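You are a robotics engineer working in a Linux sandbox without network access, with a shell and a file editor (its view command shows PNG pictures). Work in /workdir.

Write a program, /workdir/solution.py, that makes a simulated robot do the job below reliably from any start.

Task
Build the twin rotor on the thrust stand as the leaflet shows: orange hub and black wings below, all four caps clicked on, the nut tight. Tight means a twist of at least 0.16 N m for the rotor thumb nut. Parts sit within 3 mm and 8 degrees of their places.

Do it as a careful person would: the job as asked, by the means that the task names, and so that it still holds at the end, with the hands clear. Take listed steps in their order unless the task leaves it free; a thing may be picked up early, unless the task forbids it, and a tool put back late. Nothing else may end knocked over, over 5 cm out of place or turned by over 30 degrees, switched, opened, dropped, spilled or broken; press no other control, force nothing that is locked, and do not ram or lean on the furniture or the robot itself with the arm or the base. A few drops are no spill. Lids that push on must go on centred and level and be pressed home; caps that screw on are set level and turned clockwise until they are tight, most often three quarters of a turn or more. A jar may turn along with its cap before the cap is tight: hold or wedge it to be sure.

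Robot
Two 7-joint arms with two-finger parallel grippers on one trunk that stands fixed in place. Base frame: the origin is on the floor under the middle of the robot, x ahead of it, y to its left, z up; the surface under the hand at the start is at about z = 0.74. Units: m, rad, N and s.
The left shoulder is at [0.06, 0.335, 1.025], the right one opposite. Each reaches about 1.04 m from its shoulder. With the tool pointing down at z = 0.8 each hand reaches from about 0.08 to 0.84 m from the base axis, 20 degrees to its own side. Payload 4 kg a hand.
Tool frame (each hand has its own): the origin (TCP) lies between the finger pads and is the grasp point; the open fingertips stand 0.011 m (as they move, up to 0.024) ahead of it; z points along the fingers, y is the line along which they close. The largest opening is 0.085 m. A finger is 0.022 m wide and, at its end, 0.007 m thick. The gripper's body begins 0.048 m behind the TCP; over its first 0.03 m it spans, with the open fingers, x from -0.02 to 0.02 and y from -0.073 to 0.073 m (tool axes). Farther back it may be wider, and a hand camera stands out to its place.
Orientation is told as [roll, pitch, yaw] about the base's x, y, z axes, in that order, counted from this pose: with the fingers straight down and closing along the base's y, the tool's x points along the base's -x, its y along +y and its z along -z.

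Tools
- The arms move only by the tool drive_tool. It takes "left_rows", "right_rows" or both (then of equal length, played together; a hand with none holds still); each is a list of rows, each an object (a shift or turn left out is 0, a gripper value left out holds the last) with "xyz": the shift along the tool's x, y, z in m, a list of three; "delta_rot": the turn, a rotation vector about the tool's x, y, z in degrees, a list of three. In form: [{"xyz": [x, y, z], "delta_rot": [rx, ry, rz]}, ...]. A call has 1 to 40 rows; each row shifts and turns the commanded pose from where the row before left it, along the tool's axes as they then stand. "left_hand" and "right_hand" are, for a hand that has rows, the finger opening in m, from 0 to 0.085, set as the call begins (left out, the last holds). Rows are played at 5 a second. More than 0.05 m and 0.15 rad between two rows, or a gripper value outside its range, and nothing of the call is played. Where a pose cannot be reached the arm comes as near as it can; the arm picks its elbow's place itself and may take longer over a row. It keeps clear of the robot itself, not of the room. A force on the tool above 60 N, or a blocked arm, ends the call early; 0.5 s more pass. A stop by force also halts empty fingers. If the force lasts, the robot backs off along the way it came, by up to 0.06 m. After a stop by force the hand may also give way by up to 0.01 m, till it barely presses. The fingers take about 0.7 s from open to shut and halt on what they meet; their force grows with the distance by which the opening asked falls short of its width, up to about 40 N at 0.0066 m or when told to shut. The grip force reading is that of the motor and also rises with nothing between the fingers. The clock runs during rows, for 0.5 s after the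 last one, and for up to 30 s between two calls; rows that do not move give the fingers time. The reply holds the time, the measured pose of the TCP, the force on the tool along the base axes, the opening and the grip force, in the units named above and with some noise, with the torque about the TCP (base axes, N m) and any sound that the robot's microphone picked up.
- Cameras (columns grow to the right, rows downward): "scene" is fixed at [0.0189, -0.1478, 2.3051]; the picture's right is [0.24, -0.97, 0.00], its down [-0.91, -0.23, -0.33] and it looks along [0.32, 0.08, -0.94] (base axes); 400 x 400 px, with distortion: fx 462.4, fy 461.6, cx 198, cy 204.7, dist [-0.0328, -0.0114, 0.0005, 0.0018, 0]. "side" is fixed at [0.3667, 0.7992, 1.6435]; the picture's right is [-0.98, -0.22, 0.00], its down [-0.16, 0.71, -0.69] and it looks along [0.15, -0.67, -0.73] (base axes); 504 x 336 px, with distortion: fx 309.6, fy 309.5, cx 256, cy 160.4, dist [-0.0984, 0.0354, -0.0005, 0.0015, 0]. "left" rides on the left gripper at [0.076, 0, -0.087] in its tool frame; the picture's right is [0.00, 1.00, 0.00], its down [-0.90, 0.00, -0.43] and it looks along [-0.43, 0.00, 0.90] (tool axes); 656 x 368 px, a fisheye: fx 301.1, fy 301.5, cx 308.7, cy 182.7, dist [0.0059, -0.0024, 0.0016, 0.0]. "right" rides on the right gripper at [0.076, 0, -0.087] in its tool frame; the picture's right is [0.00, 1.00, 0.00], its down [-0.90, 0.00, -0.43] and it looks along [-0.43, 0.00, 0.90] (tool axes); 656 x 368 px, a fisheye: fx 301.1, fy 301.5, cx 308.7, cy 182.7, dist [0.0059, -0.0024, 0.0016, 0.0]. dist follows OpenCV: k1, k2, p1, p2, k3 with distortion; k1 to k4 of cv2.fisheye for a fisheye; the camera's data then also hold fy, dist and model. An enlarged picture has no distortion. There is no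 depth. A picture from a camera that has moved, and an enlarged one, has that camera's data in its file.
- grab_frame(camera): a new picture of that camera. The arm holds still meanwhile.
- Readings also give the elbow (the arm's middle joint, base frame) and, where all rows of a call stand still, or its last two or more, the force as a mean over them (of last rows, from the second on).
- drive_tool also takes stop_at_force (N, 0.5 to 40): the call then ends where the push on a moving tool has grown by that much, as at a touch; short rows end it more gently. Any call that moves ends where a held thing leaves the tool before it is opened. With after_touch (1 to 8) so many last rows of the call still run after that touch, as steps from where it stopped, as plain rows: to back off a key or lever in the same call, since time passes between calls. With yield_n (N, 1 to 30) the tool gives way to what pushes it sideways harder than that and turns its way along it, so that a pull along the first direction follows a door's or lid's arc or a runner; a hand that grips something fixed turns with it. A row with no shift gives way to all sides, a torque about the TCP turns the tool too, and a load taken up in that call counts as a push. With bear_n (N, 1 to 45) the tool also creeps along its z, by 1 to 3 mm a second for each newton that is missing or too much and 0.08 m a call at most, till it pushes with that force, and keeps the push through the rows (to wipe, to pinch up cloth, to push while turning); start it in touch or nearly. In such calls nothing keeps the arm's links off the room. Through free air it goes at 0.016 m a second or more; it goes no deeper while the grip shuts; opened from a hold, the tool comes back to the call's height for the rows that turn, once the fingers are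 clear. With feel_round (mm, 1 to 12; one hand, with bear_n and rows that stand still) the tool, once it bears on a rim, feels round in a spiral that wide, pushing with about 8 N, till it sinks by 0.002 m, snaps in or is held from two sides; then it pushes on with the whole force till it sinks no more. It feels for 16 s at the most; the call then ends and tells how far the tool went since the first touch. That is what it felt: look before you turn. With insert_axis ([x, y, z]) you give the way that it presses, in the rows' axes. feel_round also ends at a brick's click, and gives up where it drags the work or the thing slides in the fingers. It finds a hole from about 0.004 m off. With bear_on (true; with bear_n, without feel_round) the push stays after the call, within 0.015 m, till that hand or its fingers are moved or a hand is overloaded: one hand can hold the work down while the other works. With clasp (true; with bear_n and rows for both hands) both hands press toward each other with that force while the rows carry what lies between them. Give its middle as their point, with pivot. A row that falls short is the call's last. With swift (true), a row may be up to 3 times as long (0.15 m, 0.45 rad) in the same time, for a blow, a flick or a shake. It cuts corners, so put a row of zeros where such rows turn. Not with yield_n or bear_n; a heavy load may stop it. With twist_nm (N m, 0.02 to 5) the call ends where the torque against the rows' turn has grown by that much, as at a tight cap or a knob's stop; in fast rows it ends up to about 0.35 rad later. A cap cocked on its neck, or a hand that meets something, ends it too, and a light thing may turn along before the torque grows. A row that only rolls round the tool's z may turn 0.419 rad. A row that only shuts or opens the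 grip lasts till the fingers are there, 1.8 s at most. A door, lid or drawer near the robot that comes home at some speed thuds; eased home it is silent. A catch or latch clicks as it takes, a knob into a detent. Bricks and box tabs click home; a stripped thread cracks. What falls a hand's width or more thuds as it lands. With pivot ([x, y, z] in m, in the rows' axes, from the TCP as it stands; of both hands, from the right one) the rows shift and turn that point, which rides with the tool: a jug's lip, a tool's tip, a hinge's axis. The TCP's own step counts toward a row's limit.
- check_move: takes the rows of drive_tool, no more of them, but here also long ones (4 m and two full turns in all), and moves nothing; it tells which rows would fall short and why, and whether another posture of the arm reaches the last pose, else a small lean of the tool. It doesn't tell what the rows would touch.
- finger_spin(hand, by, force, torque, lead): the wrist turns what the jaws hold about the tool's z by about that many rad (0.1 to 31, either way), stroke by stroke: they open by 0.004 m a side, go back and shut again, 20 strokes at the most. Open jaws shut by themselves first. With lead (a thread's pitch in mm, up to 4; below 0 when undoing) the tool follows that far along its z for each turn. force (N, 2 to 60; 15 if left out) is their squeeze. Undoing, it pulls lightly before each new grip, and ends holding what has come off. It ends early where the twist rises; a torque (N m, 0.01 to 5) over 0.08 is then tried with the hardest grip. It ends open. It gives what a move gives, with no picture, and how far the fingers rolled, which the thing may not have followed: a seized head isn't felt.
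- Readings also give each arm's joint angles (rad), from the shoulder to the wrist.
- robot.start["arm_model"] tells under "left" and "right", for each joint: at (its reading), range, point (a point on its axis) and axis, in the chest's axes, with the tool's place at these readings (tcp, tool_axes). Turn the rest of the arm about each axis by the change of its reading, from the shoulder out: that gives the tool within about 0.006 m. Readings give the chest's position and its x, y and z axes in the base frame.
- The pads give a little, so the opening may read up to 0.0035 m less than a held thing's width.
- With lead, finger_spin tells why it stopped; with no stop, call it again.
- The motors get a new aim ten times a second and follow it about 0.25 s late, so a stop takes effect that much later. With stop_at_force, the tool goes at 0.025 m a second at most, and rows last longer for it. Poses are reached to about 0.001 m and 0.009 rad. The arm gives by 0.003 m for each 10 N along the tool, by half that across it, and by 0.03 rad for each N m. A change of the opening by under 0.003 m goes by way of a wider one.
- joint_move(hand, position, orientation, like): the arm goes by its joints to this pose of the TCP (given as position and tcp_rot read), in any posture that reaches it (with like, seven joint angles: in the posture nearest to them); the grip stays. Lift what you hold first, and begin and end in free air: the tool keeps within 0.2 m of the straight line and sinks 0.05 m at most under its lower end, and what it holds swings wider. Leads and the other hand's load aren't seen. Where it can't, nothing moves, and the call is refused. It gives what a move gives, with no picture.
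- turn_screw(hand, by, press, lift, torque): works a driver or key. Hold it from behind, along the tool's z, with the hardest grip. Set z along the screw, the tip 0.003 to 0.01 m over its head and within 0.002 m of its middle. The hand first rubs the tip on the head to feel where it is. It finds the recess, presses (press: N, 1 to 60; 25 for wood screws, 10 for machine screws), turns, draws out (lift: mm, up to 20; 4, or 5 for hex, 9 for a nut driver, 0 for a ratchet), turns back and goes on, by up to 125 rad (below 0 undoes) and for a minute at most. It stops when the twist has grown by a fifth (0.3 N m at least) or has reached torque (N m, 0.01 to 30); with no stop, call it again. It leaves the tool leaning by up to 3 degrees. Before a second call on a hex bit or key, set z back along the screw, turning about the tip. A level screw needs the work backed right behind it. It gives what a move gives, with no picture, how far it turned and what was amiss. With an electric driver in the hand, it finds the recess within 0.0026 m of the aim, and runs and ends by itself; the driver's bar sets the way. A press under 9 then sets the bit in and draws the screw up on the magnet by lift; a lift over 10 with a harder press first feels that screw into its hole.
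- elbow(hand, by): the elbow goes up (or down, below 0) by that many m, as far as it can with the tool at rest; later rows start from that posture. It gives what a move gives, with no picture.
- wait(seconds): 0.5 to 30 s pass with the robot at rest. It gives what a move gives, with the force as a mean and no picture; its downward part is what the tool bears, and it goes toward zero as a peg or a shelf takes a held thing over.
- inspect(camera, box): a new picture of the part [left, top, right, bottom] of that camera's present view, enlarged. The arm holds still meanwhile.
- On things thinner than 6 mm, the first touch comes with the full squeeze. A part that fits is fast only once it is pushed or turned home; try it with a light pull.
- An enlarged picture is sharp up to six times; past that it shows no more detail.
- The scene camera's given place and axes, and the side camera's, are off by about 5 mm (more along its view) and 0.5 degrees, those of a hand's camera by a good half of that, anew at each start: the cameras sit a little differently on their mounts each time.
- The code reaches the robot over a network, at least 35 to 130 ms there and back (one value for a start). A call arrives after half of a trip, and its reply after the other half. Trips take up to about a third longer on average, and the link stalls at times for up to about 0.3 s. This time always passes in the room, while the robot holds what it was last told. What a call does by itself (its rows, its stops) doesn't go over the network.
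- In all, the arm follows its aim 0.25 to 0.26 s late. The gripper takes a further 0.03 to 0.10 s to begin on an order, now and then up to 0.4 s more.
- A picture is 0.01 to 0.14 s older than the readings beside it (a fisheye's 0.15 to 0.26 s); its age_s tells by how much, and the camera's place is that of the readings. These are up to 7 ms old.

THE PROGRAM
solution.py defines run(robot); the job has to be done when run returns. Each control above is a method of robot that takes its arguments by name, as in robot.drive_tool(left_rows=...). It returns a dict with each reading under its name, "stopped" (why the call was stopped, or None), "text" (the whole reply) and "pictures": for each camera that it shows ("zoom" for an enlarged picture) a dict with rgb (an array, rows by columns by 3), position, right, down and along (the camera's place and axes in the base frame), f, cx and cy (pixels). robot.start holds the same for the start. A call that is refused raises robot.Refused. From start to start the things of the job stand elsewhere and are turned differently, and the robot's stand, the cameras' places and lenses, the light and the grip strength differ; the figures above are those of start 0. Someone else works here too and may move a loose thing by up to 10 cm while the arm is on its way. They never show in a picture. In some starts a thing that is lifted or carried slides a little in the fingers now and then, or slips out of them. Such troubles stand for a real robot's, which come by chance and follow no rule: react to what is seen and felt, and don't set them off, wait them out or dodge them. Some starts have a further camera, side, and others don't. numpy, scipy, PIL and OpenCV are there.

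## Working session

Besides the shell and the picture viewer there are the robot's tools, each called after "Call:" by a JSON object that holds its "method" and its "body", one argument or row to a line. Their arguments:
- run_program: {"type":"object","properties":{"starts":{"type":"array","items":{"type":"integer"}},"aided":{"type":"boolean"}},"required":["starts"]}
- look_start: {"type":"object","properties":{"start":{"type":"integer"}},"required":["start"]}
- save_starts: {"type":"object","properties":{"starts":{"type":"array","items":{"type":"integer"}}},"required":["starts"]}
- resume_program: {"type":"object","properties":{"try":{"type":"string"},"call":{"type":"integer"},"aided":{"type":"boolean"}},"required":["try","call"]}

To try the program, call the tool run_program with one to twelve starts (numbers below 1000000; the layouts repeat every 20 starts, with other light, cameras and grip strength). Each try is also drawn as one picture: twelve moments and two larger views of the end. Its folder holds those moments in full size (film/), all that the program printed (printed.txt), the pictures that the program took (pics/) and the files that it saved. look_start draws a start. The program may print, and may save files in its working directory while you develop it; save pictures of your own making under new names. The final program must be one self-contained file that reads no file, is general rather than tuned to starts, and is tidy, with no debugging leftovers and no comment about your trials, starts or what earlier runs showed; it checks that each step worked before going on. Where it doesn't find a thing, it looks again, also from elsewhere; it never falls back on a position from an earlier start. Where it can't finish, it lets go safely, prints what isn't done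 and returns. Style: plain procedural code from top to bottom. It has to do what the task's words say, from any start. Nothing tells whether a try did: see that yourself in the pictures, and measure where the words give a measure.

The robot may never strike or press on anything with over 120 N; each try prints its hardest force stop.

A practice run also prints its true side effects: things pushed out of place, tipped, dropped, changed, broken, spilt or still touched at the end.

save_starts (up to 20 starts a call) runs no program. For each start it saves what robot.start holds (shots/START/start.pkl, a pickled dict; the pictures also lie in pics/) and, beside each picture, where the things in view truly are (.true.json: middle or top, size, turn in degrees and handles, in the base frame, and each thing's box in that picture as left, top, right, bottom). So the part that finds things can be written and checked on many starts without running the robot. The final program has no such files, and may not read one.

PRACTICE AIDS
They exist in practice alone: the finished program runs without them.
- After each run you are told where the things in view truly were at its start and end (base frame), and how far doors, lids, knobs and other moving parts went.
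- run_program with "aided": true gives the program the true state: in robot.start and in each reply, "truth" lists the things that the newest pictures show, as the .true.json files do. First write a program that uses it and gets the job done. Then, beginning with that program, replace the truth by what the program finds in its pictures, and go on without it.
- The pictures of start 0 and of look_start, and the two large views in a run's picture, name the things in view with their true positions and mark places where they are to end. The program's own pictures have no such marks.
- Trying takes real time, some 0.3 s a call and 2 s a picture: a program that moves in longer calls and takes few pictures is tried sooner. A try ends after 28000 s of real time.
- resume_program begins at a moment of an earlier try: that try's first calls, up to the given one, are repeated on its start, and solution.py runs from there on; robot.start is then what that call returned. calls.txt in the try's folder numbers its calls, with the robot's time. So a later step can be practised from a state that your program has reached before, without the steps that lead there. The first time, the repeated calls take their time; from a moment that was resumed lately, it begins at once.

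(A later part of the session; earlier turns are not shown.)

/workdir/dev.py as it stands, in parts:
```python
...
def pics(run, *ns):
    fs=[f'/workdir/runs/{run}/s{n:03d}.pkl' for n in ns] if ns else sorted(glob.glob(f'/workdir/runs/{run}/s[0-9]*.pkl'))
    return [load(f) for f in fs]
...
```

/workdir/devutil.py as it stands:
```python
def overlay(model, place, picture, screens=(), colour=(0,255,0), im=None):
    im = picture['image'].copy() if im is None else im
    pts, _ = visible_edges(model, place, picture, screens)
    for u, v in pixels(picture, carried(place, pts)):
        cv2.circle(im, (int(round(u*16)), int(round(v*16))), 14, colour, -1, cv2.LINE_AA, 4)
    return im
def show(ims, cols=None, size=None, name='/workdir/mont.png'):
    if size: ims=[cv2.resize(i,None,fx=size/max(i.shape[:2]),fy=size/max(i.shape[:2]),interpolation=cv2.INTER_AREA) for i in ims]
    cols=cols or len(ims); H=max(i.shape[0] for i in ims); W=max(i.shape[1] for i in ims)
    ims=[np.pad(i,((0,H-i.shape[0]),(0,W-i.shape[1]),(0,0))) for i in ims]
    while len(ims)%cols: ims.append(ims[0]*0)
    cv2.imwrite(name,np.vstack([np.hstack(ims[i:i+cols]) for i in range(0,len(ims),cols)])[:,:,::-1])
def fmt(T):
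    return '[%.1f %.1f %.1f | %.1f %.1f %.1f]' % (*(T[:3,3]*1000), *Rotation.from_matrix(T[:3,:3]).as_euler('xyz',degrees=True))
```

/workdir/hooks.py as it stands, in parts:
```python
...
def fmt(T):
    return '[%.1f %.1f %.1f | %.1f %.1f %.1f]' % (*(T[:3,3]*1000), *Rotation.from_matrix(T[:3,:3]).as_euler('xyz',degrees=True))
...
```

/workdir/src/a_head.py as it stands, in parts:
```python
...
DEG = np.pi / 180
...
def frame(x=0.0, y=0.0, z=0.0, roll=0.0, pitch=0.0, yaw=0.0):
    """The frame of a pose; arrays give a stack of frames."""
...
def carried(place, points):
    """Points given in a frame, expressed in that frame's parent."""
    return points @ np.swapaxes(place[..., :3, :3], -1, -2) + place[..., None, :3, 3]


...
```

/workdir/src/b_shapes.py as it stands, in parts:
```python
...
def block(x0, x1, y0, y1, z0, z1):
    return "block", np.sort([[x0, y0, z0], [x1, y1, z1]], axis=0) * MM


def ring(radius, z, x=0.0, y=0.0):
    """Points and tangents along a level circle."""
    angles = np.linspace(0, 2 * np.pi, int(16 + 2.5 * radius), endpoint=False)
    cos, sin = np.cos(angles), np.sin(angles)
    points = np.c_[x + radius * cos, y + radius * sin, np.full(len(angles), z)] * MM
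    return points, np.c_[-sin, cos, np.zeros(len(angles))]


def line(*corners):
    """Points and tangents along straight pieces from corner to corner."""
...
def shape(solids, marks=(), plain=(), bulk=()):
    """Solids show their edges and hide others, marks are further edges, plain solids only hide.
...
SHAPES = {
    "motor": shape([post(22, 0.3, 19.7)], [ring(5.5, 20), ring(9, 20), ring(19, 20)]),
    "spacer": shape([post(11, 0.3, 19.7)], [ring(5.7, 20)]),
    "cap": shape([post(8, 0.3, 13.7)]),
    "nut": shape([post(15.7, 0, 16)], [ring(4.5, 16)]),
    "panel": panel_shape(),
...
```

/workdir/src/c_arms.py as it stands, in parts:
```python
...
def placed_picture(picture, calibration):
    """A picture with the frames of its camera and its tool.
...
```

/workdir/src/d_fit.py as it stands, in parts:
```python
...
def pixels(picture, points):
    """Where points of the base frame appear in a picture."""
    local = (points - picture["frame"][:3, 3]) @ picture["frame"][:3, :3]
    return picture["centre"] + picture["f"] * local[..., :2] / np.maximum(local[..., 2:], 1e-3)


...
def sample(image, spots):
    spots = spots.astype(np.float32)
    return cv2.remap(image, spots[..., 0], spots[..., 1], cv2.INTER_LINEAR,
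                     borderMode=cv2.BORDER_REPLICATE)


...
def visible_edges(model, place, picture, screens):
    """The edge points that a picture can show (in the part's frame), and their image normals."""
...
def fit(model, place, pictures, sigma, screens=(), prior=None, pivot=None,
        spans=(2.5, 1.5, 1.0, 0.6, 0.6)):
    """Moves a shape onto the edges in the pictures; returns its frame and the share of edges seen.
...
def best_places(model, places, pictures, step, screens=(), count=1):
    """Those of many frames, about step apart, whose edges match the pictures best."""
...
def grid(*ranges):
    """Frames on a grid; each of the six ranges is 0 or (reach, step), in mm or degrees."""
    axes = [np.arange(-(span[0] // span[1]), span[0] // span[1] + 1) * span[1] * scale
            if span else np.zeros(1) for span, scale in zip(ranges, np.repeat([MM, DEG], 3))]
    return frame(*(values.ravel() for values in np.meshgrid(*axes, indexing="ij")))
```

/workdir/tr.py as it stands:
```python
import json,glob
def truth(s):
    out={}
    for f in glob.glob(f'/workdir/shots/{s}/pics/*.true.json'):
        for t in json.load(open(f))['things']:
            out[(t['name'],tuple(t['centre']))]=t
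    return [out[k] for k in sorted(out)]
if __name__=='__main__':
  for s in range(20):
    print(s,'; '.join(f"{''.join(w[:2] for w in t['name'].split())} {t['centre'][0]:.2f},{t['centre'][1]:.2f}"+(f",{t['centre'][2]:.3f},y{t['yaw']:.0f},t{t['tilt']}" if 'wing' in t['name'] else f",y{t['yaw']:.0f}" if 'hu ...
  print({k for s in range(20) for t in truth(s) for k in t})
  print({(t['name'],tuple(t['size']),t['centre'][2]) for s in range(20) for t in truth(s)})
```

Call:
{"method": "run_program", "body": {
  "starts": [0,6,11,13]
}}

```text
start 0: the program ran to its end; ended at 154 s after 65 calls; force stops 0; side effects: none; picture: runs/011_start0/film.png
truly, at the start (base frame, m): ring motor middle [0.381, -0.043, 0.75], turned 1.0 degrees; orange rotor hub middle [0.617, 0.228, 0.757], turned 19.0 degrees; black rotor wing middle [0.385, 0.061, 0.744], turned 1.0 degrees; black rotor wing middle [0.483, 0.388, 0.746], turned 78.0 degrees; spacer sleeve middle [0.477, -0.072, 0.75], turned 12.0 degrees; ring motor middle [0.479, 0.124, 0.75], turned 113.0 degrees; blue rotor hub middle [0.614, -0.453, 0.757], turned 102.0 degrees; white rotor wing middle [0.443, -0.418, 0.744], turned -115.0 degrees; white rotor wing middle [0.79, -0.267, 0.744], turned -72.0 degrees; solar panel middle [0.757, 0.002, 0.748], turned -19.0 degrees; pin cap middle [0.56, 0.419, 0.747], turned 77.0 degrees; pin cap middle [0.362, 0.119, 0.747], turned -121.0 degrees; pin cap middle [0.334, -0.174, 0.747], turned 17.0 degrees; pin cap middle [0.476, -0.017, 0.747], turned -136.0 degrees; rotor thumb nut middle [0.648, 0.032, 0.748], turned -130.0 degrees; wing rest middle [0.47, 0.249, 0.745], turned 78.0 degrees
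truly, at the end (base frame, m): ring motor middle [0.381, -0.043, 0.75], turned 1.0 degrees; orange rotor hub middle [0.617, 0.228, 0.757], turned 19.0 degrees; black rotor wing middle [0.385, 0.061, 0.744], turned 1.0 degrees; black rotor wing middle [0.483, 0.388, 0.746], turned 78.0 degrees; spacer sleeve middle [0.477, -0.072, 0.75], turned 12.0 degrees; ring motor middle [0.479, 0.124, 0.75], turned 113.0 degrees; blue rotor hub middle [0.614, -0.453, 0.757], turned 102.0 degrees; white rotor wing middle [0.443, -0.418, 0.744], turned -115.0 degrees; white rotor wing middle [0.79, -0.267, 0.744], turned -72.0 degrees; solar panel middle [0.757, 0.002, 0.748], turned -19.0 degrees; pin cap middle [0.56, 0.419, 0.747], turned 77.0 degrees; pin cap middle [0.362, 0.119, 0.747], turned -121.0 degrees; pin cap middle [0.334, -0.174, 0.747], turned 17.0 degrees; pin cap middle [0.476, -0.017, 0.747], turned -136.0 degrees; rotor thumb nut middle [0.648, 0.032, 0.748], turned -130.0 degrees
[5/6 #0] left [-0.435  0.265  0.162  1.442 -0.045  1.443  1.14 ]
[9/11 #0] right [-0.714  0.281 -0.223  1.429  0.063  1.442  1.031]
[27/46 #5] left [-0.25   0.269  0.415  1.449 -0.112  1.447  1.206]
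[44/78 #10] right [-0.55   0.271  0.     1.44  -0.003  1.438  1.089]
[44/83 #10] [558.0 18.8 740.5 | -0.0 -0.0 0.1]
[70/128 #15] left True [ 0.207 -1.18   4.66  -1.335  2.333  2.466  1.955  1.397 -1.019] [555.1 20.0 739.7 | -0.0 -0.0 0.0] [ 0.312  0.867 -0.648  0.834  0.478  1.557  2.539]
[70/131 #15] black wing [470.9 316.4 735.9 | 11.0 -1.3 78.6]
[104/183 #20] left [-0.661  0.274 -0.147  1.435  0.037  1.435  1.054]
[125/221 #25] right True [-0.08  -1.292  1.648 -0.694  2.69   0.005  1.797  1.223 -1.067] [555.0 20.0 739.6 | -0.0 -0.0 -0.0] [ 0.857  0.232 -0.178  1.976  0.831  0.679  1.702]
[125/223 #25] white wing [471.7 -355.0 744.1 | 2.5 2.2 -115.4]
[154/266 #29] right [-0.546  0.265  0.007  1.436 -0.002  1.44   1.089]

start 6: the program ran to its end; ended at 160 s after 68 calls; force stops 0; side effects: none; picture: runs/011_start6/film.png
truly, at the start (base frame, m): ring motor middle [0.387, -0.246, 0.75], turned 159.0 degrees; orange rotor hub middle [0.407, 0.114, 0.757], turned -10.0 degrees; black rotor wing middle [0.402, 0.431, 0.744], turned -146.0 degrees; black rotor wing middle [0.531, 0.234, 0.748], turned -102.0 degrees; spacer sleeve middle [0.462, -0.129, 0.75], turned -108.0 degrees; ring motor middle [0.475, -0.186, 0.75], turned 16.0 degrees; blue rotor hub middle [0.354, -0.39, 0.757], turned -77.0 degrees; white rotor wing middle [0.606, -0.209, 0.746], turned -96.0 degrees; white rotor wing middle [0.713, -0.066, 0.744], turned 79.0 degrees; solar panel middle [0.823, -0.103, 0.748], turned 78.0 degrees; pin cap middle [0.61, 0.163, 0.747], turned 122.0 degrees; pin cap middle [0.379, 0.028, 0.747], turned -81.0 degrees; pin cap middle [0.461, -0.262, 0.747], turned -6.0 degrees; pin cap middle [0.69, -0.175, 0.747], turned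 21.0 degrees; rotor thumb nut middle [0.389, -0.028, 0.748], turned 42.0 degrees; wing rest middle [0.556, 0.294, 0.745], turned 80.0 degrees
truly, at the end (base frame, m): ring motor middle [0.387, -0.246, 0.75], turned 159.0 degrees; orange rotor hub middle [0.407, 0.114, 0.757], turned -10.0 degrees; black rotor wing middle [0.402, 0.431, 0.744], turned -146.0 degrees; black rotor wing middle [0.531, 0.234, 0.748], turned -102.0 degrees; spacer sleeve middle [0.462, -0.129, 0.75], turned -108.0 degrees; ring motor middle [0.475, -0.186, 0.75], turned 16.0 degrees; blue rotor hub middle [0.354, -0.39, 0.757], turned -77.0 degrees; white rotor wing middle [0.606, -0.209, 0.746], turned -96.0 degrees; white rotor wing middle [0.713, -0.066, 0.744], turned 79.0 degrees; solar panel middle [0.823, -0.103, 0.748], turned 78.0 degrees; pin cap middle [0.61, 0.163, 0.747], turned 122.0 degrees; pin cap middle [0.379, 0.028, 0.747], turned -81.0 degrees; pin cap middle [0.461, -0.262, 0.747], turned -6.0 degrees; pin cap middle [0.69, -0.175, 0.747], turned 21.0 degrees; rotor thumb nut middle [0.389, -0.028, 0.748], turned 42.0 degrees; wing rest middle [0.556, 0.294, 0.745], turned 80.0 degrees
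[5/6 #0] left [-0.286  0.269  0.363  1.449 -0.098  1.445  1.19 ]
[16/20 #0] right [-0.545  0.264  0.009  1.44  -0.002  1.436  1.1  ]
[36/57 #5] left [-0.546  0.269  0.01   1.433 -0.003  1.443  1.094]
[54/89 #10] right [-0.372  0.265  0.25   1.447 -0.072  1.436  1.162]
[54/94 #10] [557.5 -26.0 739.2 | 0.0 0.0 0.2]
[80/139 #15] left True [ 0.308 -2.781 -1.461  0.377  2.455  4.035 -1.027  0.604 -0.697] [555.1 -29.9 739.5 | 0.0 0.0 -0.0] [ 0.789  0.262 -0.286  1.962  0.892  0.712  1.637]
[80/141 #15] black wing [463.0 474.0 743.0 | -2.6 2.4 -146.2]
[112/188 #19] left [-0.532  0.269  0.024  1.433 -0.005  1.443  1.101]
[134/227 #24] right True [ 0.588  1.204  1.32  -3.056  0.508  4.259 -1.024  0.784 -0.24 ] [555.0 -29.8 739.5 | 0.0 0.0 -0.0] [ 0.284  0.866 -0.682  0.853  0.494  1.552  2.538]
[134/229 #24] white wing [612.0 -136.5 738.4 | -1.0 -0.0 -95.6]
[160/271 #29] right [-0.529  0.262  0.031  1.442 -0.005  1.435  1.103]

start 11: the program ran to its end; ended at 173 s after 75 calls; force stops 0; side effects: none; picture: runs/011_start11/film.png
truly, at the start (base frame, m): ring motor middle [0.462, 0.043, 0.75], turned 168.0 degrees; orange rotor hub middle [0.541, 0.195, 0.757], turned 37.0 degrees; black rotor wing middle [0.496, 0.404, 0.744], turned 14.0 degrees; black rotor wing middle [0.768, 0.437, 0.746], turned 61.0 degrees; spacer sleeve middle [0.444, 0.142, 0.75], turned -73.0 degrees; ring motor middle [0.917, -0.054, 0.75], turned -180.0 degrees; blue rotor hub middle [0.488, -0.162, 0.757], turned 107.0 degrees; white rotor wing middle [0.846, 0.104, 0.744], turned 28.0 degrees; white rotor wing middle [0.631, -0.322, 0.744], turned -73.0 degrees; solar panel middle [0.774, 0.255, 0.748], turned -14.0 degrees; pin cap middle [0.536, 0.28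, 0.747], turned 26.0 degrees; pin cap middle [0.454, 0.204, 0.747], turned 73.0 degrees; pin cap middle [0.751, 0.02, 0.747], turned -85.0 degrees; pin cap middle [0.6, -0.171, 0.747], turned -154.0 degrees; rotor thumb nut middle [0.586, -0.117, 0.748], turned -56.0 degrees; wing rest middle [0.685, -0.155, 0.745], turned -90.0 degrees
truly, at the end (base frame, m): ring motor middle [0.462, 0.043, 0.75], turned 168.0 degrees; orange rotor hub middle [0.541, 0.195, 0.757], turned 37.0 degrees; black rotor wing middle [0.496, 0.404, 0.744], turned 14.0 degrees; black rotor wing middle [0.768, 0.437, 0.746], turned 61.0 degrees; spacer sleeve middle [0.444, 0.142, 0.75], turned -73.0 degrees; ring motor middle [0.917, -0.054, 0.75], turned -180.0 degrees; blue rotor hub middle [0.488, -0.162, 0.757], turned 107.0 degrees; white rotor wing middle [0.846, 0.104, 0.744], turned 28.0 degrees; white rotor wing middle [0.631, -0.322, 0.744], turned -73.0 degrees; solar panel middle [0.774, 0.255, 0.748], turned -14.0 degrees; pin cap middle [0.536, 0.28, 0.747], turned 26.0 degrees; pin cap middle [0.454, 0.204, 0.747], turned 73.0 degrees; pin cap middle [0.751, 0.02, 0.747], turned -85.0 degrees; pin cap middle [0.6, -0.171, 0.747], turned -154.0 degrees; rotor thumb nut middle [0.586, -0.117, 0.748], turned -56.0 degrees
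[5/6 #0] left [-0.499  0.258  0.073  1.443 -0.023  1.438  1.11 ]
[9/11 #0] right [-0.539  0.265  0.016  1.436 -0.003  1.44   1.094]
[28/48 #5] left [-0.33   0.264  0.295  1.447 -0.077  1.443  1.169]
[45/80 #10] right [-0.361  0.265  0.255  1.442 -0.063  1.447  1.148]
[45/86 #10] [654.2 118.5 738.8 | 0.0 0.0 0.1]
[74/135 #15] left True [-1.563  3.432 -6.798 -2.017  2.075 -1.643 -1.342  0.589  0.925] [654.9 120.1 739.9 | 0.0 0.0 0.1] [ 0.25   0.969 -0.291  0.525  0.234  1.669  2.574]
[74/138 #15] black wing [427.1 385.8 735.1 | -0.5 2.1 13.9]
[107/189 #20] left [-0.494  0.258  0.075  1.445 -0.017  1.438  1.114]
[145/256 #26] right True [-0.446  0.612  4.649  2.362 -1.403 -1.368 -1.248  0.84   1.211] [654.6 120.7 739.9 | 0.0 0.0 0.3] [ 0.405  1.157 -0.204  0.227 -0.379  2.054 -1.173]
[145/258 #26] white wing [612.6 -252.4 747.9 | 1.0 2.4 -73.0]
[173/306 #31] right [-0.548  0.265  0.003  1.436  0.002  1.44   1.091]

start 13: the program ran to its end; ended at 151 s after 65 calls; force stops 0; side effects: none; picture: runs/011_start13/film.png
truly, at the start (base frame, m): ring motor middle [0.381, -0.219, 0.75], turned 12.0 degrees; orange rotor hub middle [0.274, 0.094, 0.757], turned 112.0 degrees; black rotor wing middle [0.385, 0.219, 0.751], turned 109.0 degrees; black rotor wing middle [0.563, 0.377, 0.744], turned 82.0 degrees; spacer sleeve middle [0.277, 0.275, 0.75], turned 166.0 degrees; ring motor middle [0.357, 0.043, 0.75], turned 146.0 degrees; blue rotor hub middle [0.46, -0.316, 0.757], turned 1.0 degrees; white rotor wing middle [0.679, -0.301, 0.746], turned -89.0 degrees; white rotor wing middle [0.579, -0.238, 0.751], turned -83.0 degrees; solar panel middle [0.676, 0.05, 0.748], turned 106.0 degrees; pin cap middle [0.631, 0.211, 0.747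], turned 28.0 degrees; pin cap middle [0.291, 0.345, 0.747], turned 29.0 degrees; pin cap middle [0.346, 0.099, 0.747], turned -84.0 degrees; pin cap middle [0.587, -0.031, 0.747], turned 143.0 degrees; rotor thumb nut middle [0.469, -0.082, 0.748], turned -136.0 degrees; wing rest middle [0.609, -0.219, 0.745], turned -83.0 degrees
truly, at the end (base frame, m): ring motor middle [0.381, -0.219, 0.75], turned 12.0 degrees; orange rotor hub middle [0.274, 0.094, 0.757], turned 112.0 degrees; black rotor wing middle [0.385, 0.219, 0.751], turned 109.0 degrees; black rotor wing middle [0.563, 0.377, 0.744], turned 82.0 degrees; spacer sleeve middle [0.277, 0.275, 0.75], turned 166.0 degrees; ring motor middle [0.357, 0.043, 0.75], turned 146.0 degrees; blue rotor hub middle [0.46, -0.316, 0.757], turned 1.0 degrees; white rotor wing middle [0.679, -0.301, 0.746], turned -89.0 degrees; white rotor wing middle [0.579, -0.238, 0.751], turned -83.0 degrees; solar panel middle [0.676, 0.05, 0.748], turned 106.0 degrees; pin cap middle [0.631, 0.211, 0.747], turned 28.0 degrees; pin cap middle [0.291, 0.345, 0.747], turned 29.0 degrees; pin cap middle [0.346, 0.099, 0.747], turned -84.0 degrees; pin cap middle [0.587, -0.031, 0.747], turned 143.0 degrees; rotor thumb nut middle [0.469, -0.082, 0.748], turned -136.0 degrees; wing rest middle [0.417, 0.257, 0.745], turned 117.0 degrees
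[7/8 #0] left [-0.524  0.262  0.042  1.44  -0.014  1.438  1.107]
[11/15 #0] right [-0.773  0.288 -0.3    1.426  0.084  1.443  1.014]
[29/50 #5] left [-0.379  0.264  0.243  1.443 -0.068  1.442  1.154]
[47/84 #10] right [-0.614  0.276 -0.091  1.431  0.024  1.44   1.065]
[47/89 #10] [451.7 20.0 740.5 | -0.0 0.0 -0.1]
[74/136 #15] left True [-2.87  -0.277  4.892  0.552 -0.774  1.534 -3.072 -0.834  0.084] [455.0 19.9 739.3 | -0.0 0.0 -0.1] [ 0.178  0.728 -0.935  1.258  0.571  1.424  2.248]
[74/140 #15] black wing [554.8 306.5 735.1 | 3.9 -1.8 84.3]
[101/185 #20] left [-0.538  0.267  0.016  1.436 -0.002  1.442  1.096]
[123/224 #25] right True [ 1.005  1.45  -3.813 -1.876  0.121  1.329 -2.418 -0.4   -0.114] [454.8 20.0 739.7 | -0.0 0.0 -0.1] [ 1.124  0.145 -0.204  2.089  0.836  0.827  1.438]
[123/226 #25] white wing [675.6 -229.0 741.3 | -13.1 2.7 -89.4]
[150/265 #27] right [-0.56   0.267 -0.014  1.435  0.005  1.442  1.089]
```

```bash
cd /workdir; cat > w.py <<'EOF'
exec(open('dev.py').read())
sets=[('011_start0',range(16,21),'black wing',frame(.4709,.3164,.745,0,.05,78.6*DEG)),('011_start0',range(26,30),'white wing',frame(.4717,-.355,.742,0,.04,-115.4*DEG)),
('011_start6',range(16,20),'black wing',frame(.463,.474,.742,0,.04,-146*DEG)),('011_start13',range(16,21),'black wing',frame(.5548,.3065,.742,0,.04,82*DEG)),('011_start13',range(26,28),'white wing',frame(.6756,-.229,.742,-.2,.04,-89*DEG)),('011_start11',range(27,32),'white wing',frame(.6126,-.2524,.742,0,.04,-73*DEG))]
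def wfit(P,k,T):
    m=SHAPES[k]; T=best_places(m,T@grid((6,2),(6,2),(6,2),0,0,(3,1)),P,.002)[0]
    return fit(m,T,P,[5,5,5,8,5,5],spans=(4,3,2,1.5,1,.6,.6))
if __name__=='__main__':
    ims=[]
    for run,ns,k,T in sets:
        P=pics(run,*ns); T,s=wfit(P,k,T); print(run,k,fmt(T),s)
        if run=='011_start0': ims+=[overlay(SHAPES[k],T,p)[100:560] for p in P]
    show(ims,3)
EOF
python w.py
```

```text
011_start0 black wing [469.3 318.1 746.4 | -0.2 3.7 78.4] 0.7200349956255468
011_start0 white wing [472.5 -354.0 743.4 | 0.3 2.5 -115.0] 0.7410228509249184
011_start6 black wing [460.2 470.6 743.5 | -1.5 2.7 -146.4] 0.7792207792207793
011_start13 black wing [553.5 307.1 742.8 | -2.6 2.5 82.5] 0.7772567409144197
011_start13 white wing [677.5 -230.6 745.6 | -15.8 2.8 -89.5] 0.7170418006430869
011_start11 white wing [611.4 -253.6 743.4 | 3.7 1.9 -73.2] 0.7463768115942029
```

View /workdir/mont.png

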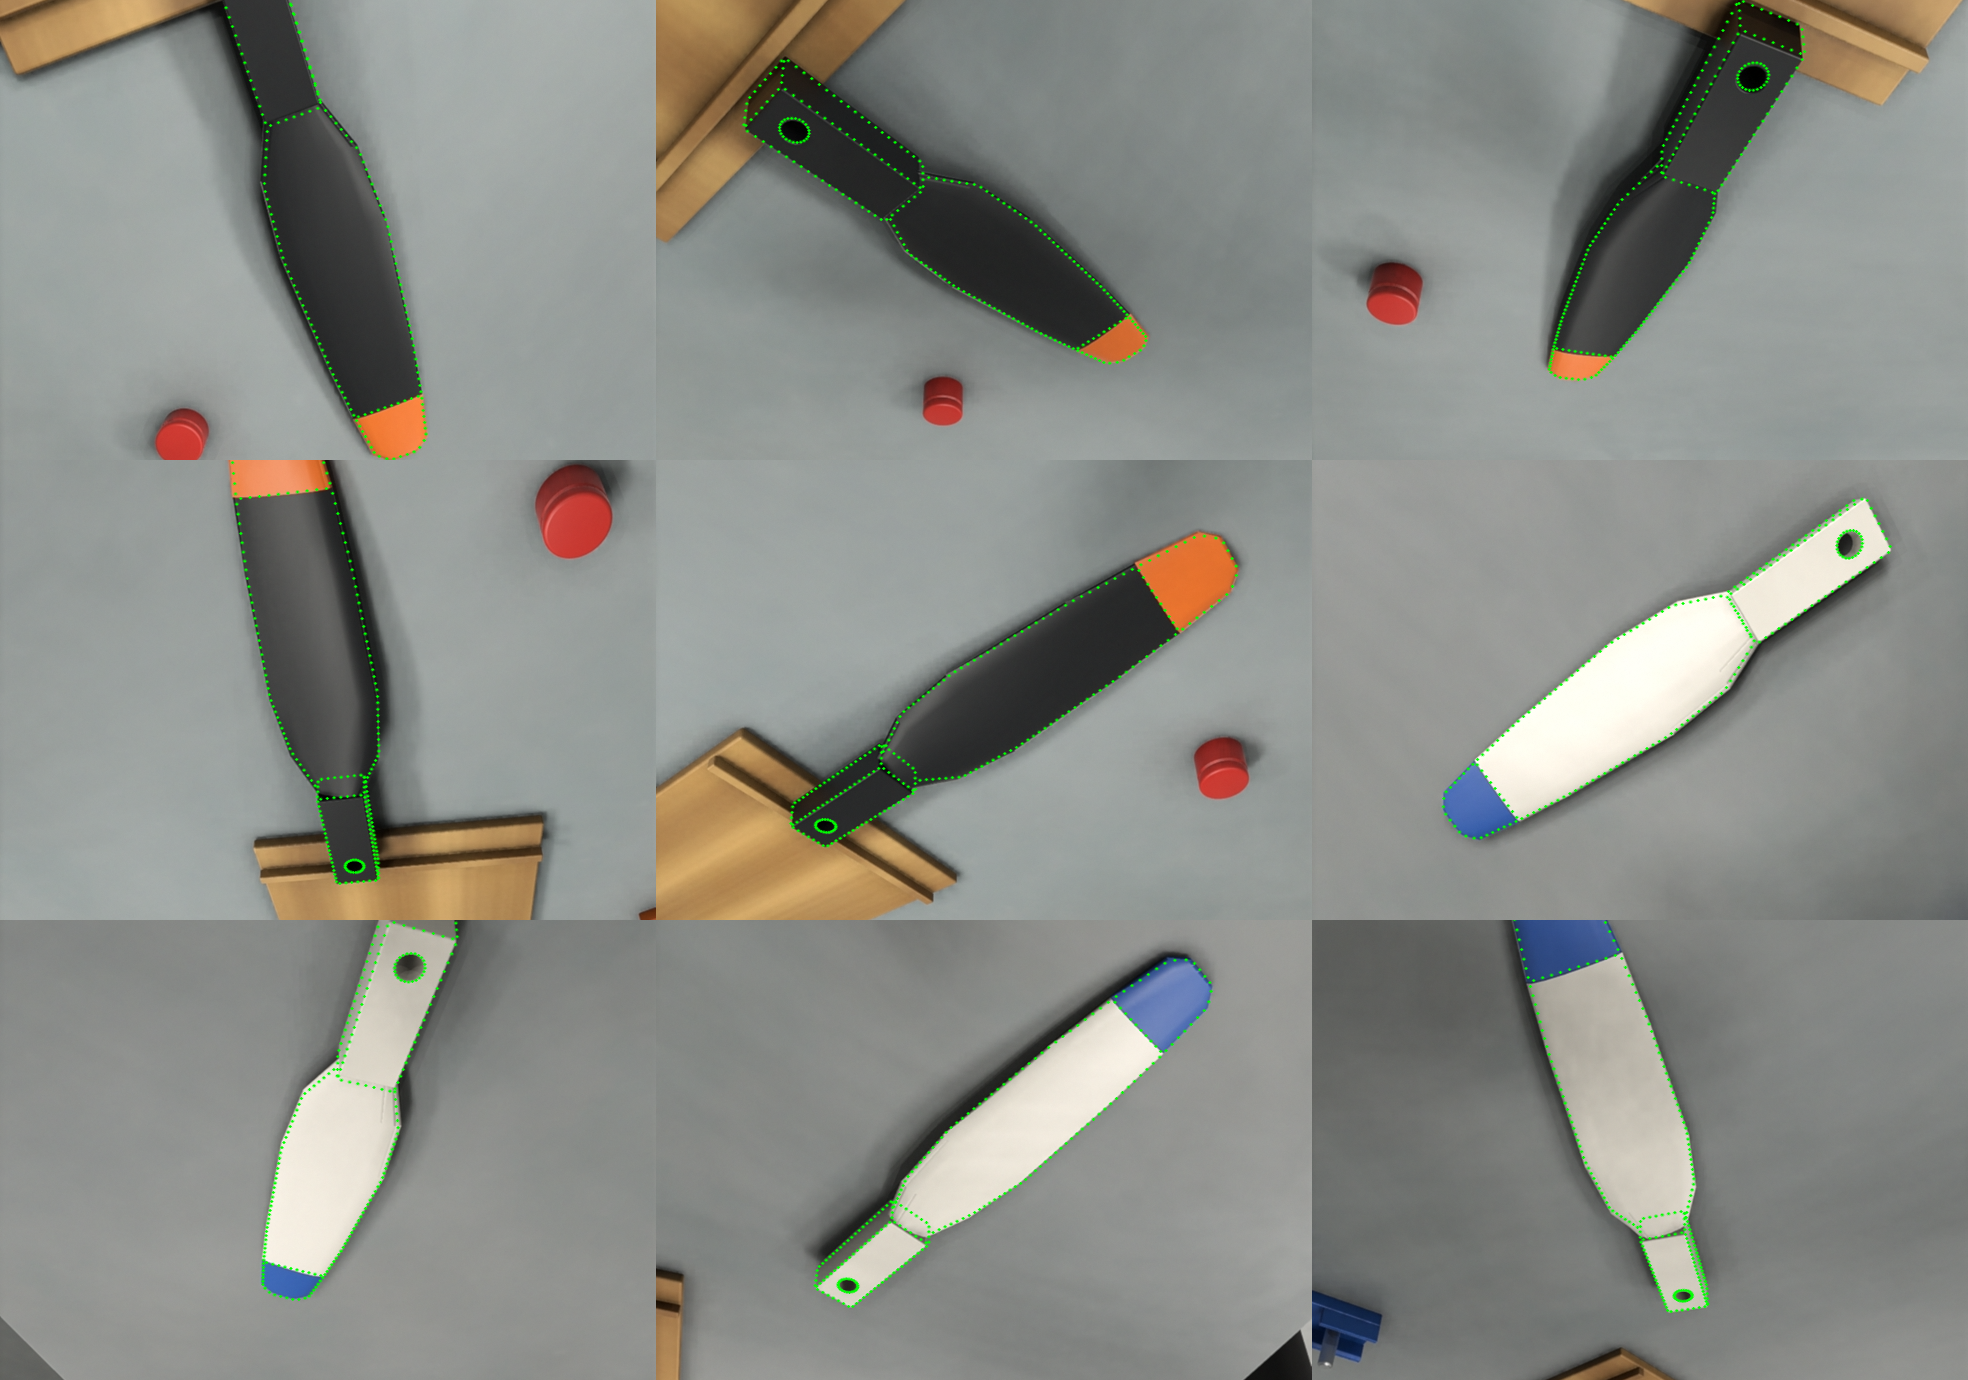

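```bash
cd /workdir; cat > w2.py <<'EOF'
exec(open('w.py').read().split("if __name__")[0])
D=[]
for run,ns,k,T in sets:
    P=pics(run,*ns); T,s=wfit(P,k,T)
    for p in P: p['sm']=cv2.GaussianBlur(p['tones'],(0,0),0.8)
    D.append([P,k,T@frame(z=-.002)])
XS=[36,50,72,111,130,146,150]
v=dict(x0=-9,x1=35,hw=8,bot=0,r=3.5,x4=130,x6=150,x1b=50,x2b=72,x5=146)
for i,(h,z,r) in enumerate([(8.2,7,0),(14.5,7,3),(16.5,7,2),(14,7,1.5),(11.8,7,1),(9.3,7,1),(5,7,.5)]): v[f'h{i}']=h; v[f'z{i}']=z; v[f'r{i}']=r
v['zt']=7.5
def mk(v,tw):
    xs=[36,v['x1b'],v['x2b'],111,v['x4'],v['x5'],v['x6']]
    L=[(x,v[f'h{i}'],v[f'z{i}']+tw*v[f'r{i}']) for i,x in enumerate(xs)]; R=[(x,-v[f'h{i}'],v[f'z{i}']-tw*v[f'r{i}']) for i,x in enumerate(xs)]
    return shape([block(v['x0'],v['x1'],-v['hw'],v['hw'],v['bot'],12)],[ring(v['r'],12),line(*L,*R[::-1]),line(L[4],(xs[4],0,v['zt']),R[4])])
def score(v):
    M={'white wing':mk(v,1),'black wing':mk(v,-1)}; tot=0
    for P,k,T in D:
        for p in P:
            pts,n=visible_edges(M[k],T,p,()); sp=pixels(p,carried(T,pts))[None]
            c=np.linalg.norm(sample(p['sm'],sp+n)-sample(p['sm'],sp-n),axis=2); tot+=(c/(c+.05)).mean()
    return tot
for step in (1,.5,.25,.25):
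    best=score(v)
    for key in v:
        for d in (step,-step):
            while True:
                w=dict(v); w[key]+=d*(3 if key in('x1b','x2b') else 1); s=score(w)
                if s>best: best=s; v=w
                else: break
    for e in D:
        e[2],s=fit(mk(v,1 if 'white' in e[1] else -1),e[2],e[0],[5,5,5,8,5,5],spans=(1.5,1,.6,.6))
        if step==.25: print(e[1],fmt(e[2]),round(s,2))
    print(best,v)
EOF
python w2.py; python -c "
exec(open('dev.py').read())
show([pics(f'011_start{s}',n)[0]['image'] for n in (5,10) for s in (0,6,11,13)],4,480)"
```

```text
18.069773 {'x0': -9, 'x1': 34, 'hw': 8, 'bot': 1, 'r': 3.5, 'x4': 130, 'x6': 150, 'x1b': 47, 'x2b': 72, 'x5': 146, 'h0': 9.2, 'z0': 7, 'r0': 0, 'h1': 14.5, 'z1': 7, 'r1': 3, 'h2': 16.5, 'z2': 7, 'r2': 2, 'h3': 14, 'z3': 7, 'r3': 1.5, 'h4': 12.8, 'z4': 7, 'r4': 1, 'h5': 9.3, 'z5': 6, 'r5': 1, 'h6': 5, 'z6': 7, 'r6': 0.5, 'zt': 8.5}
18.603897 {'x0': -9, 'x1': 34, 'hw': 8, 'bot': 1, 'r': 3.0, 'x4': 130, 'x6': 150, 'x1b': 47, 'x2b': 72, 'x5': 147.0, 'h0': 9.2, 'z0': 7, 'r0': 0, 'h1': 14.5, 'z1': 7, 'r1': 2.5, 'h2': 16.5, 'z2': 7, 'r2': 2.5, 'h3': 14, 'z3': 7, 'r3': 1.5, 'h4': 12.3, 'z4': 7, 'r4': 1, 'h5': 9.8, 'z5': 6, 'r5': 1, 'h6': 4.5, 'z6': 7, 'r6': 0.5, 'zt': 8.5}
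black wing [469.3 318.1 744.7 | -0.1 4.0 78.4] 0.88
white wing [472.6 -354.0 741.4 | 0.9 2.6 -115.1] 0.93
black wing [460.5 470.5 741.4 | -0.8 2.7 -146.6] 0.89
black wing [553.5 307.0 740.9 | -1.1 2.7 82.4] 0.94
white wing [676.7 -230.5 744.0 | -17.1 3.0 -89.3] 0.99
white wing [610.8 -254.0 742.5 | 1.0 2.7 -72.9] 0.97
18.855852 {'x0': -9, 'x1': 33.75, 'hw': 8, 'bot': 0.75, 'r': 3.25, 'x4': 130, 'x6': 150.25, 'x1b': 47, 'x2b': 71.25, 'x5': 146.75, 'h0': 9.45, 'z0': 7, 'r0': 0.75, 'h1': 14.5, 'z1': 7.25, 'r1': 2.5, 'h2': 16.75, 'z2': 7, 'r2': 2.5, 'h3': 14, 'z3': 7, 'r3': 1.5, 'h4': 12.3, 'z4': 7, 'r4': 1.25, 'h5': 9.8, 'z5': 6.25, 'r5': 0.75, 'h6': 4.5, 'z6': 7, 'r6': 0.5, 'zt': 8.5}
black wing [469.3 318.2 744.7 | -0.4 4.0 78.5] 0.88
white wing [472.7 -354.0 741.4 | 1.1 2.6 -115.1] 0.94
black wing [460.4 470.5 741.5 | -0.9 2.7 -146.6] 0.89
black wing [553.5 307.0 740.9 | -0.9 2.7 82.4] 0.95
white wing [676.8 -230.6 743.9 | -17.2 3.0 -89.3] 0.99
white wing [610.8 -254.0 742.5 | 0.8 2.7 -72.9] 0.97
18.97423 {'x0': -9, 'x1': 33.5, 'hw': 8, 'bot': 0.75, 'r': 3.25, 'x4': 130, 'x6': 150.25, 'x1b': 47, 'x2b': 71.25, 'x5': 146.5, 'h0': 9.45, 'z0': 7, 'r0': 1.0, 'h1': 14.5, 'z1': 7.25, 'r1': 2.5, 'h2': 16.75, 'z2': 7, 'r2': 2.5, 'h3': 14.25, 'z3': 7, 'r3': 1.5, 'h4': 12.3, 'z4': 7, 'r4': 1.25, 'h5': 9.8, 'z5': 6.5, 'r5': 0.75, 'h6': 4.5, 'z6': 7, 'r6': 0.5, 'zt': 8.5}
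```

View /workdir/mont.png

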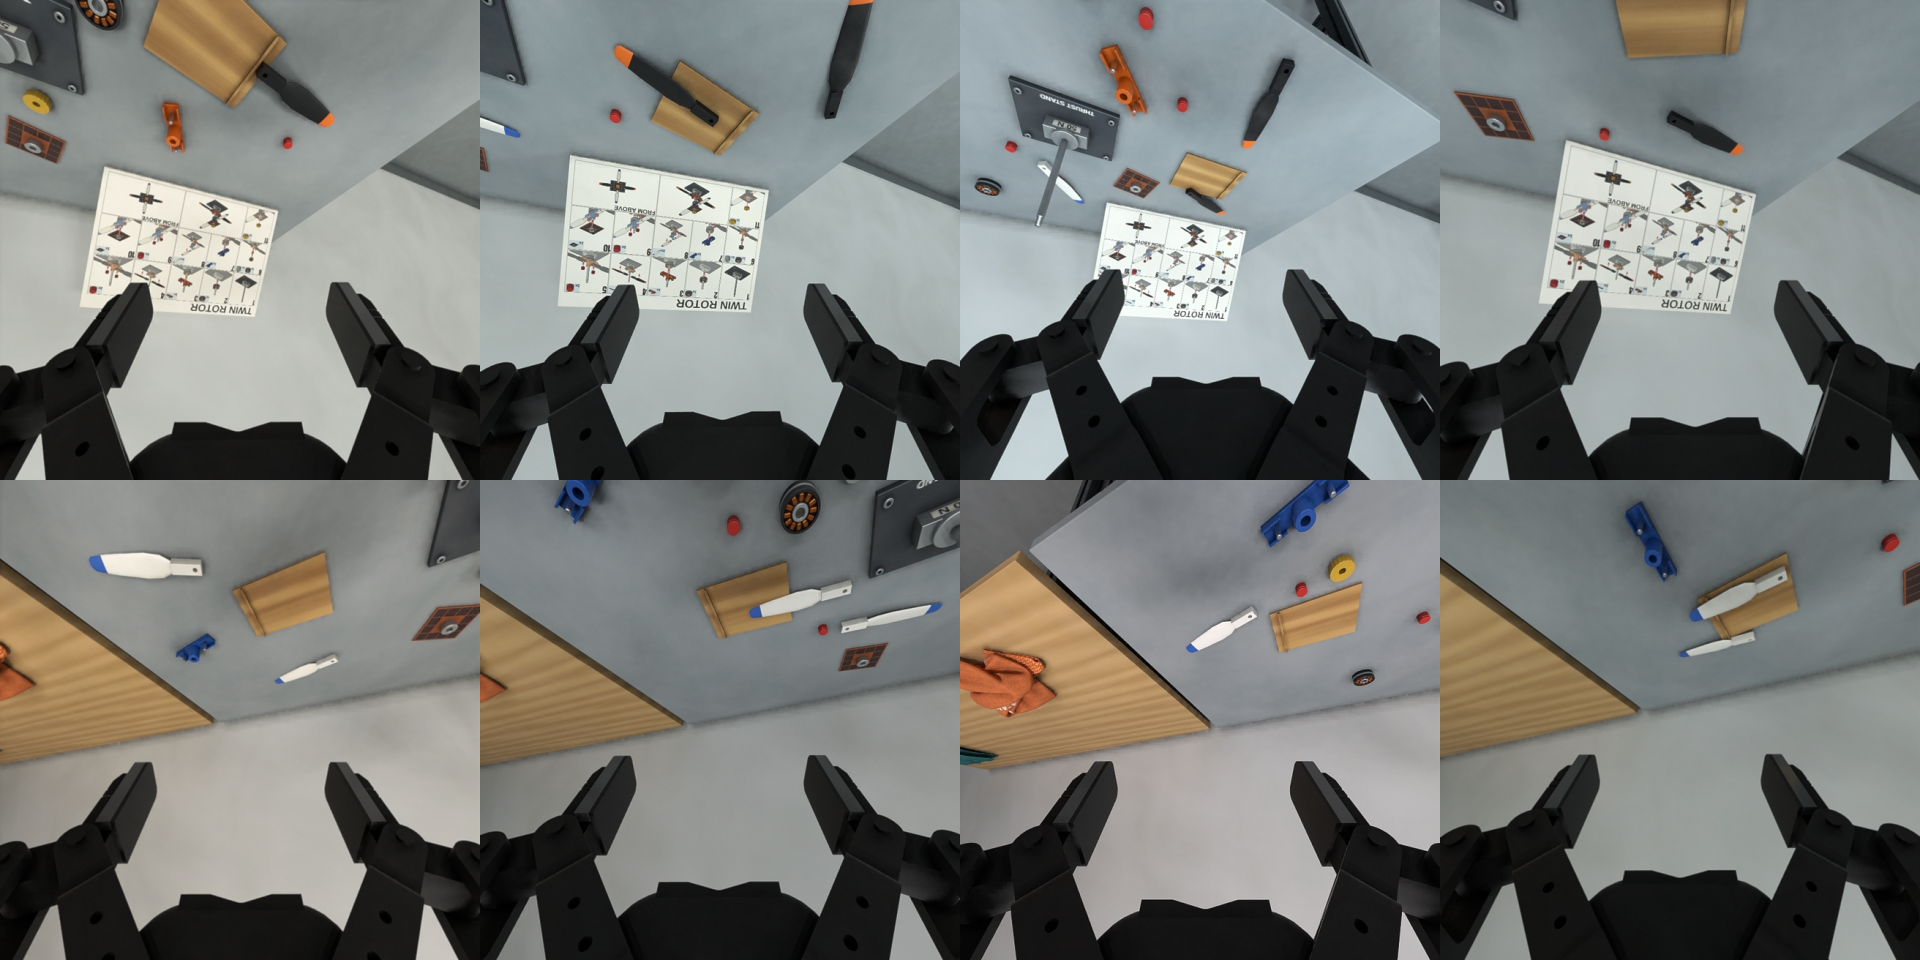

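```bash
cd /workdir; cat > lf.py <<'EOF'
exec(open('dev.py').read())
C={0:[(104,167),(278,210),(256,316),(80,307)],6:[(570-480,155),(769-480,190),(751-480,312),(558-480,306)],13:[(1567-1440,140),(1756-1440,194),(1731-1440,314),(1539-1440,303)]}
for s,c in C.items():
    p=pics(f'011_start{s}',5)[0]; p=placed_picture(p,pics(f'011_start{s}',16)[0]['calibration']); c=np.array(c)*656/480
    def res(v):
        w,d,h=v[3:]; return (pixels(p,carried(frame(v[0],v[1],.74,yaw=v[2]),np.array([[0,-w/2,0],[0,w/2,0],[d,w/2,h],[d,-w/2,h]])))-c).ravel()
    r=least_squares(res,[.78,.3,0,.4,.1,.26]); print(s,r.x,r.fun.round(1))
# wall foot and table edges
def ground(p,uv):
    d=p['frame'][:3,:3]@np.r_[(np.array(uv)*656/480-p['centre'])/p['f'],1]; o=p['frame'][:3,3]; return o+d*(.74-o[2])/d[2]
p=pics('011_start0',10)[0]; print(ground(p,(214,721-480)),ground(p,(470,685-480)))
p=pics('011_start11',5)[0]; print(ground(p,(1440-960,120)),ground(p,(1260-960,5)))
ims=[]
for s,n in ((0,1),(13,2),(11,2),(11,9)):
    p=pics(f'011_start{s}',n)[0]; ims.append(p['image'][:400])
show(ims,2)
EOF
python lf.py
```

```text
0 [0.777 0.325 0.016 0.424 0.147 0.264] [-0.   0.1  0.  -0.1 -0.   0.4  0.  -0.3]
6 [0.714 0.298 0.154 0.427 0.153 0.264] [ 0.   0.1  0.  -0.1 -0.   0.3 -0.  -0.3]
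13 [0.675 0.363 0.014 0.424 0.148 0.264] [-0.2 -0.2 -0.1  0.2  0.1 -0.1  0.3  0.1]
[ 0.964 -0.617  0.74 ] [1.044 0.118 0.74 ]
[0.387 0.679 0.74 ] [0.392 0.318 0.74 ]
```

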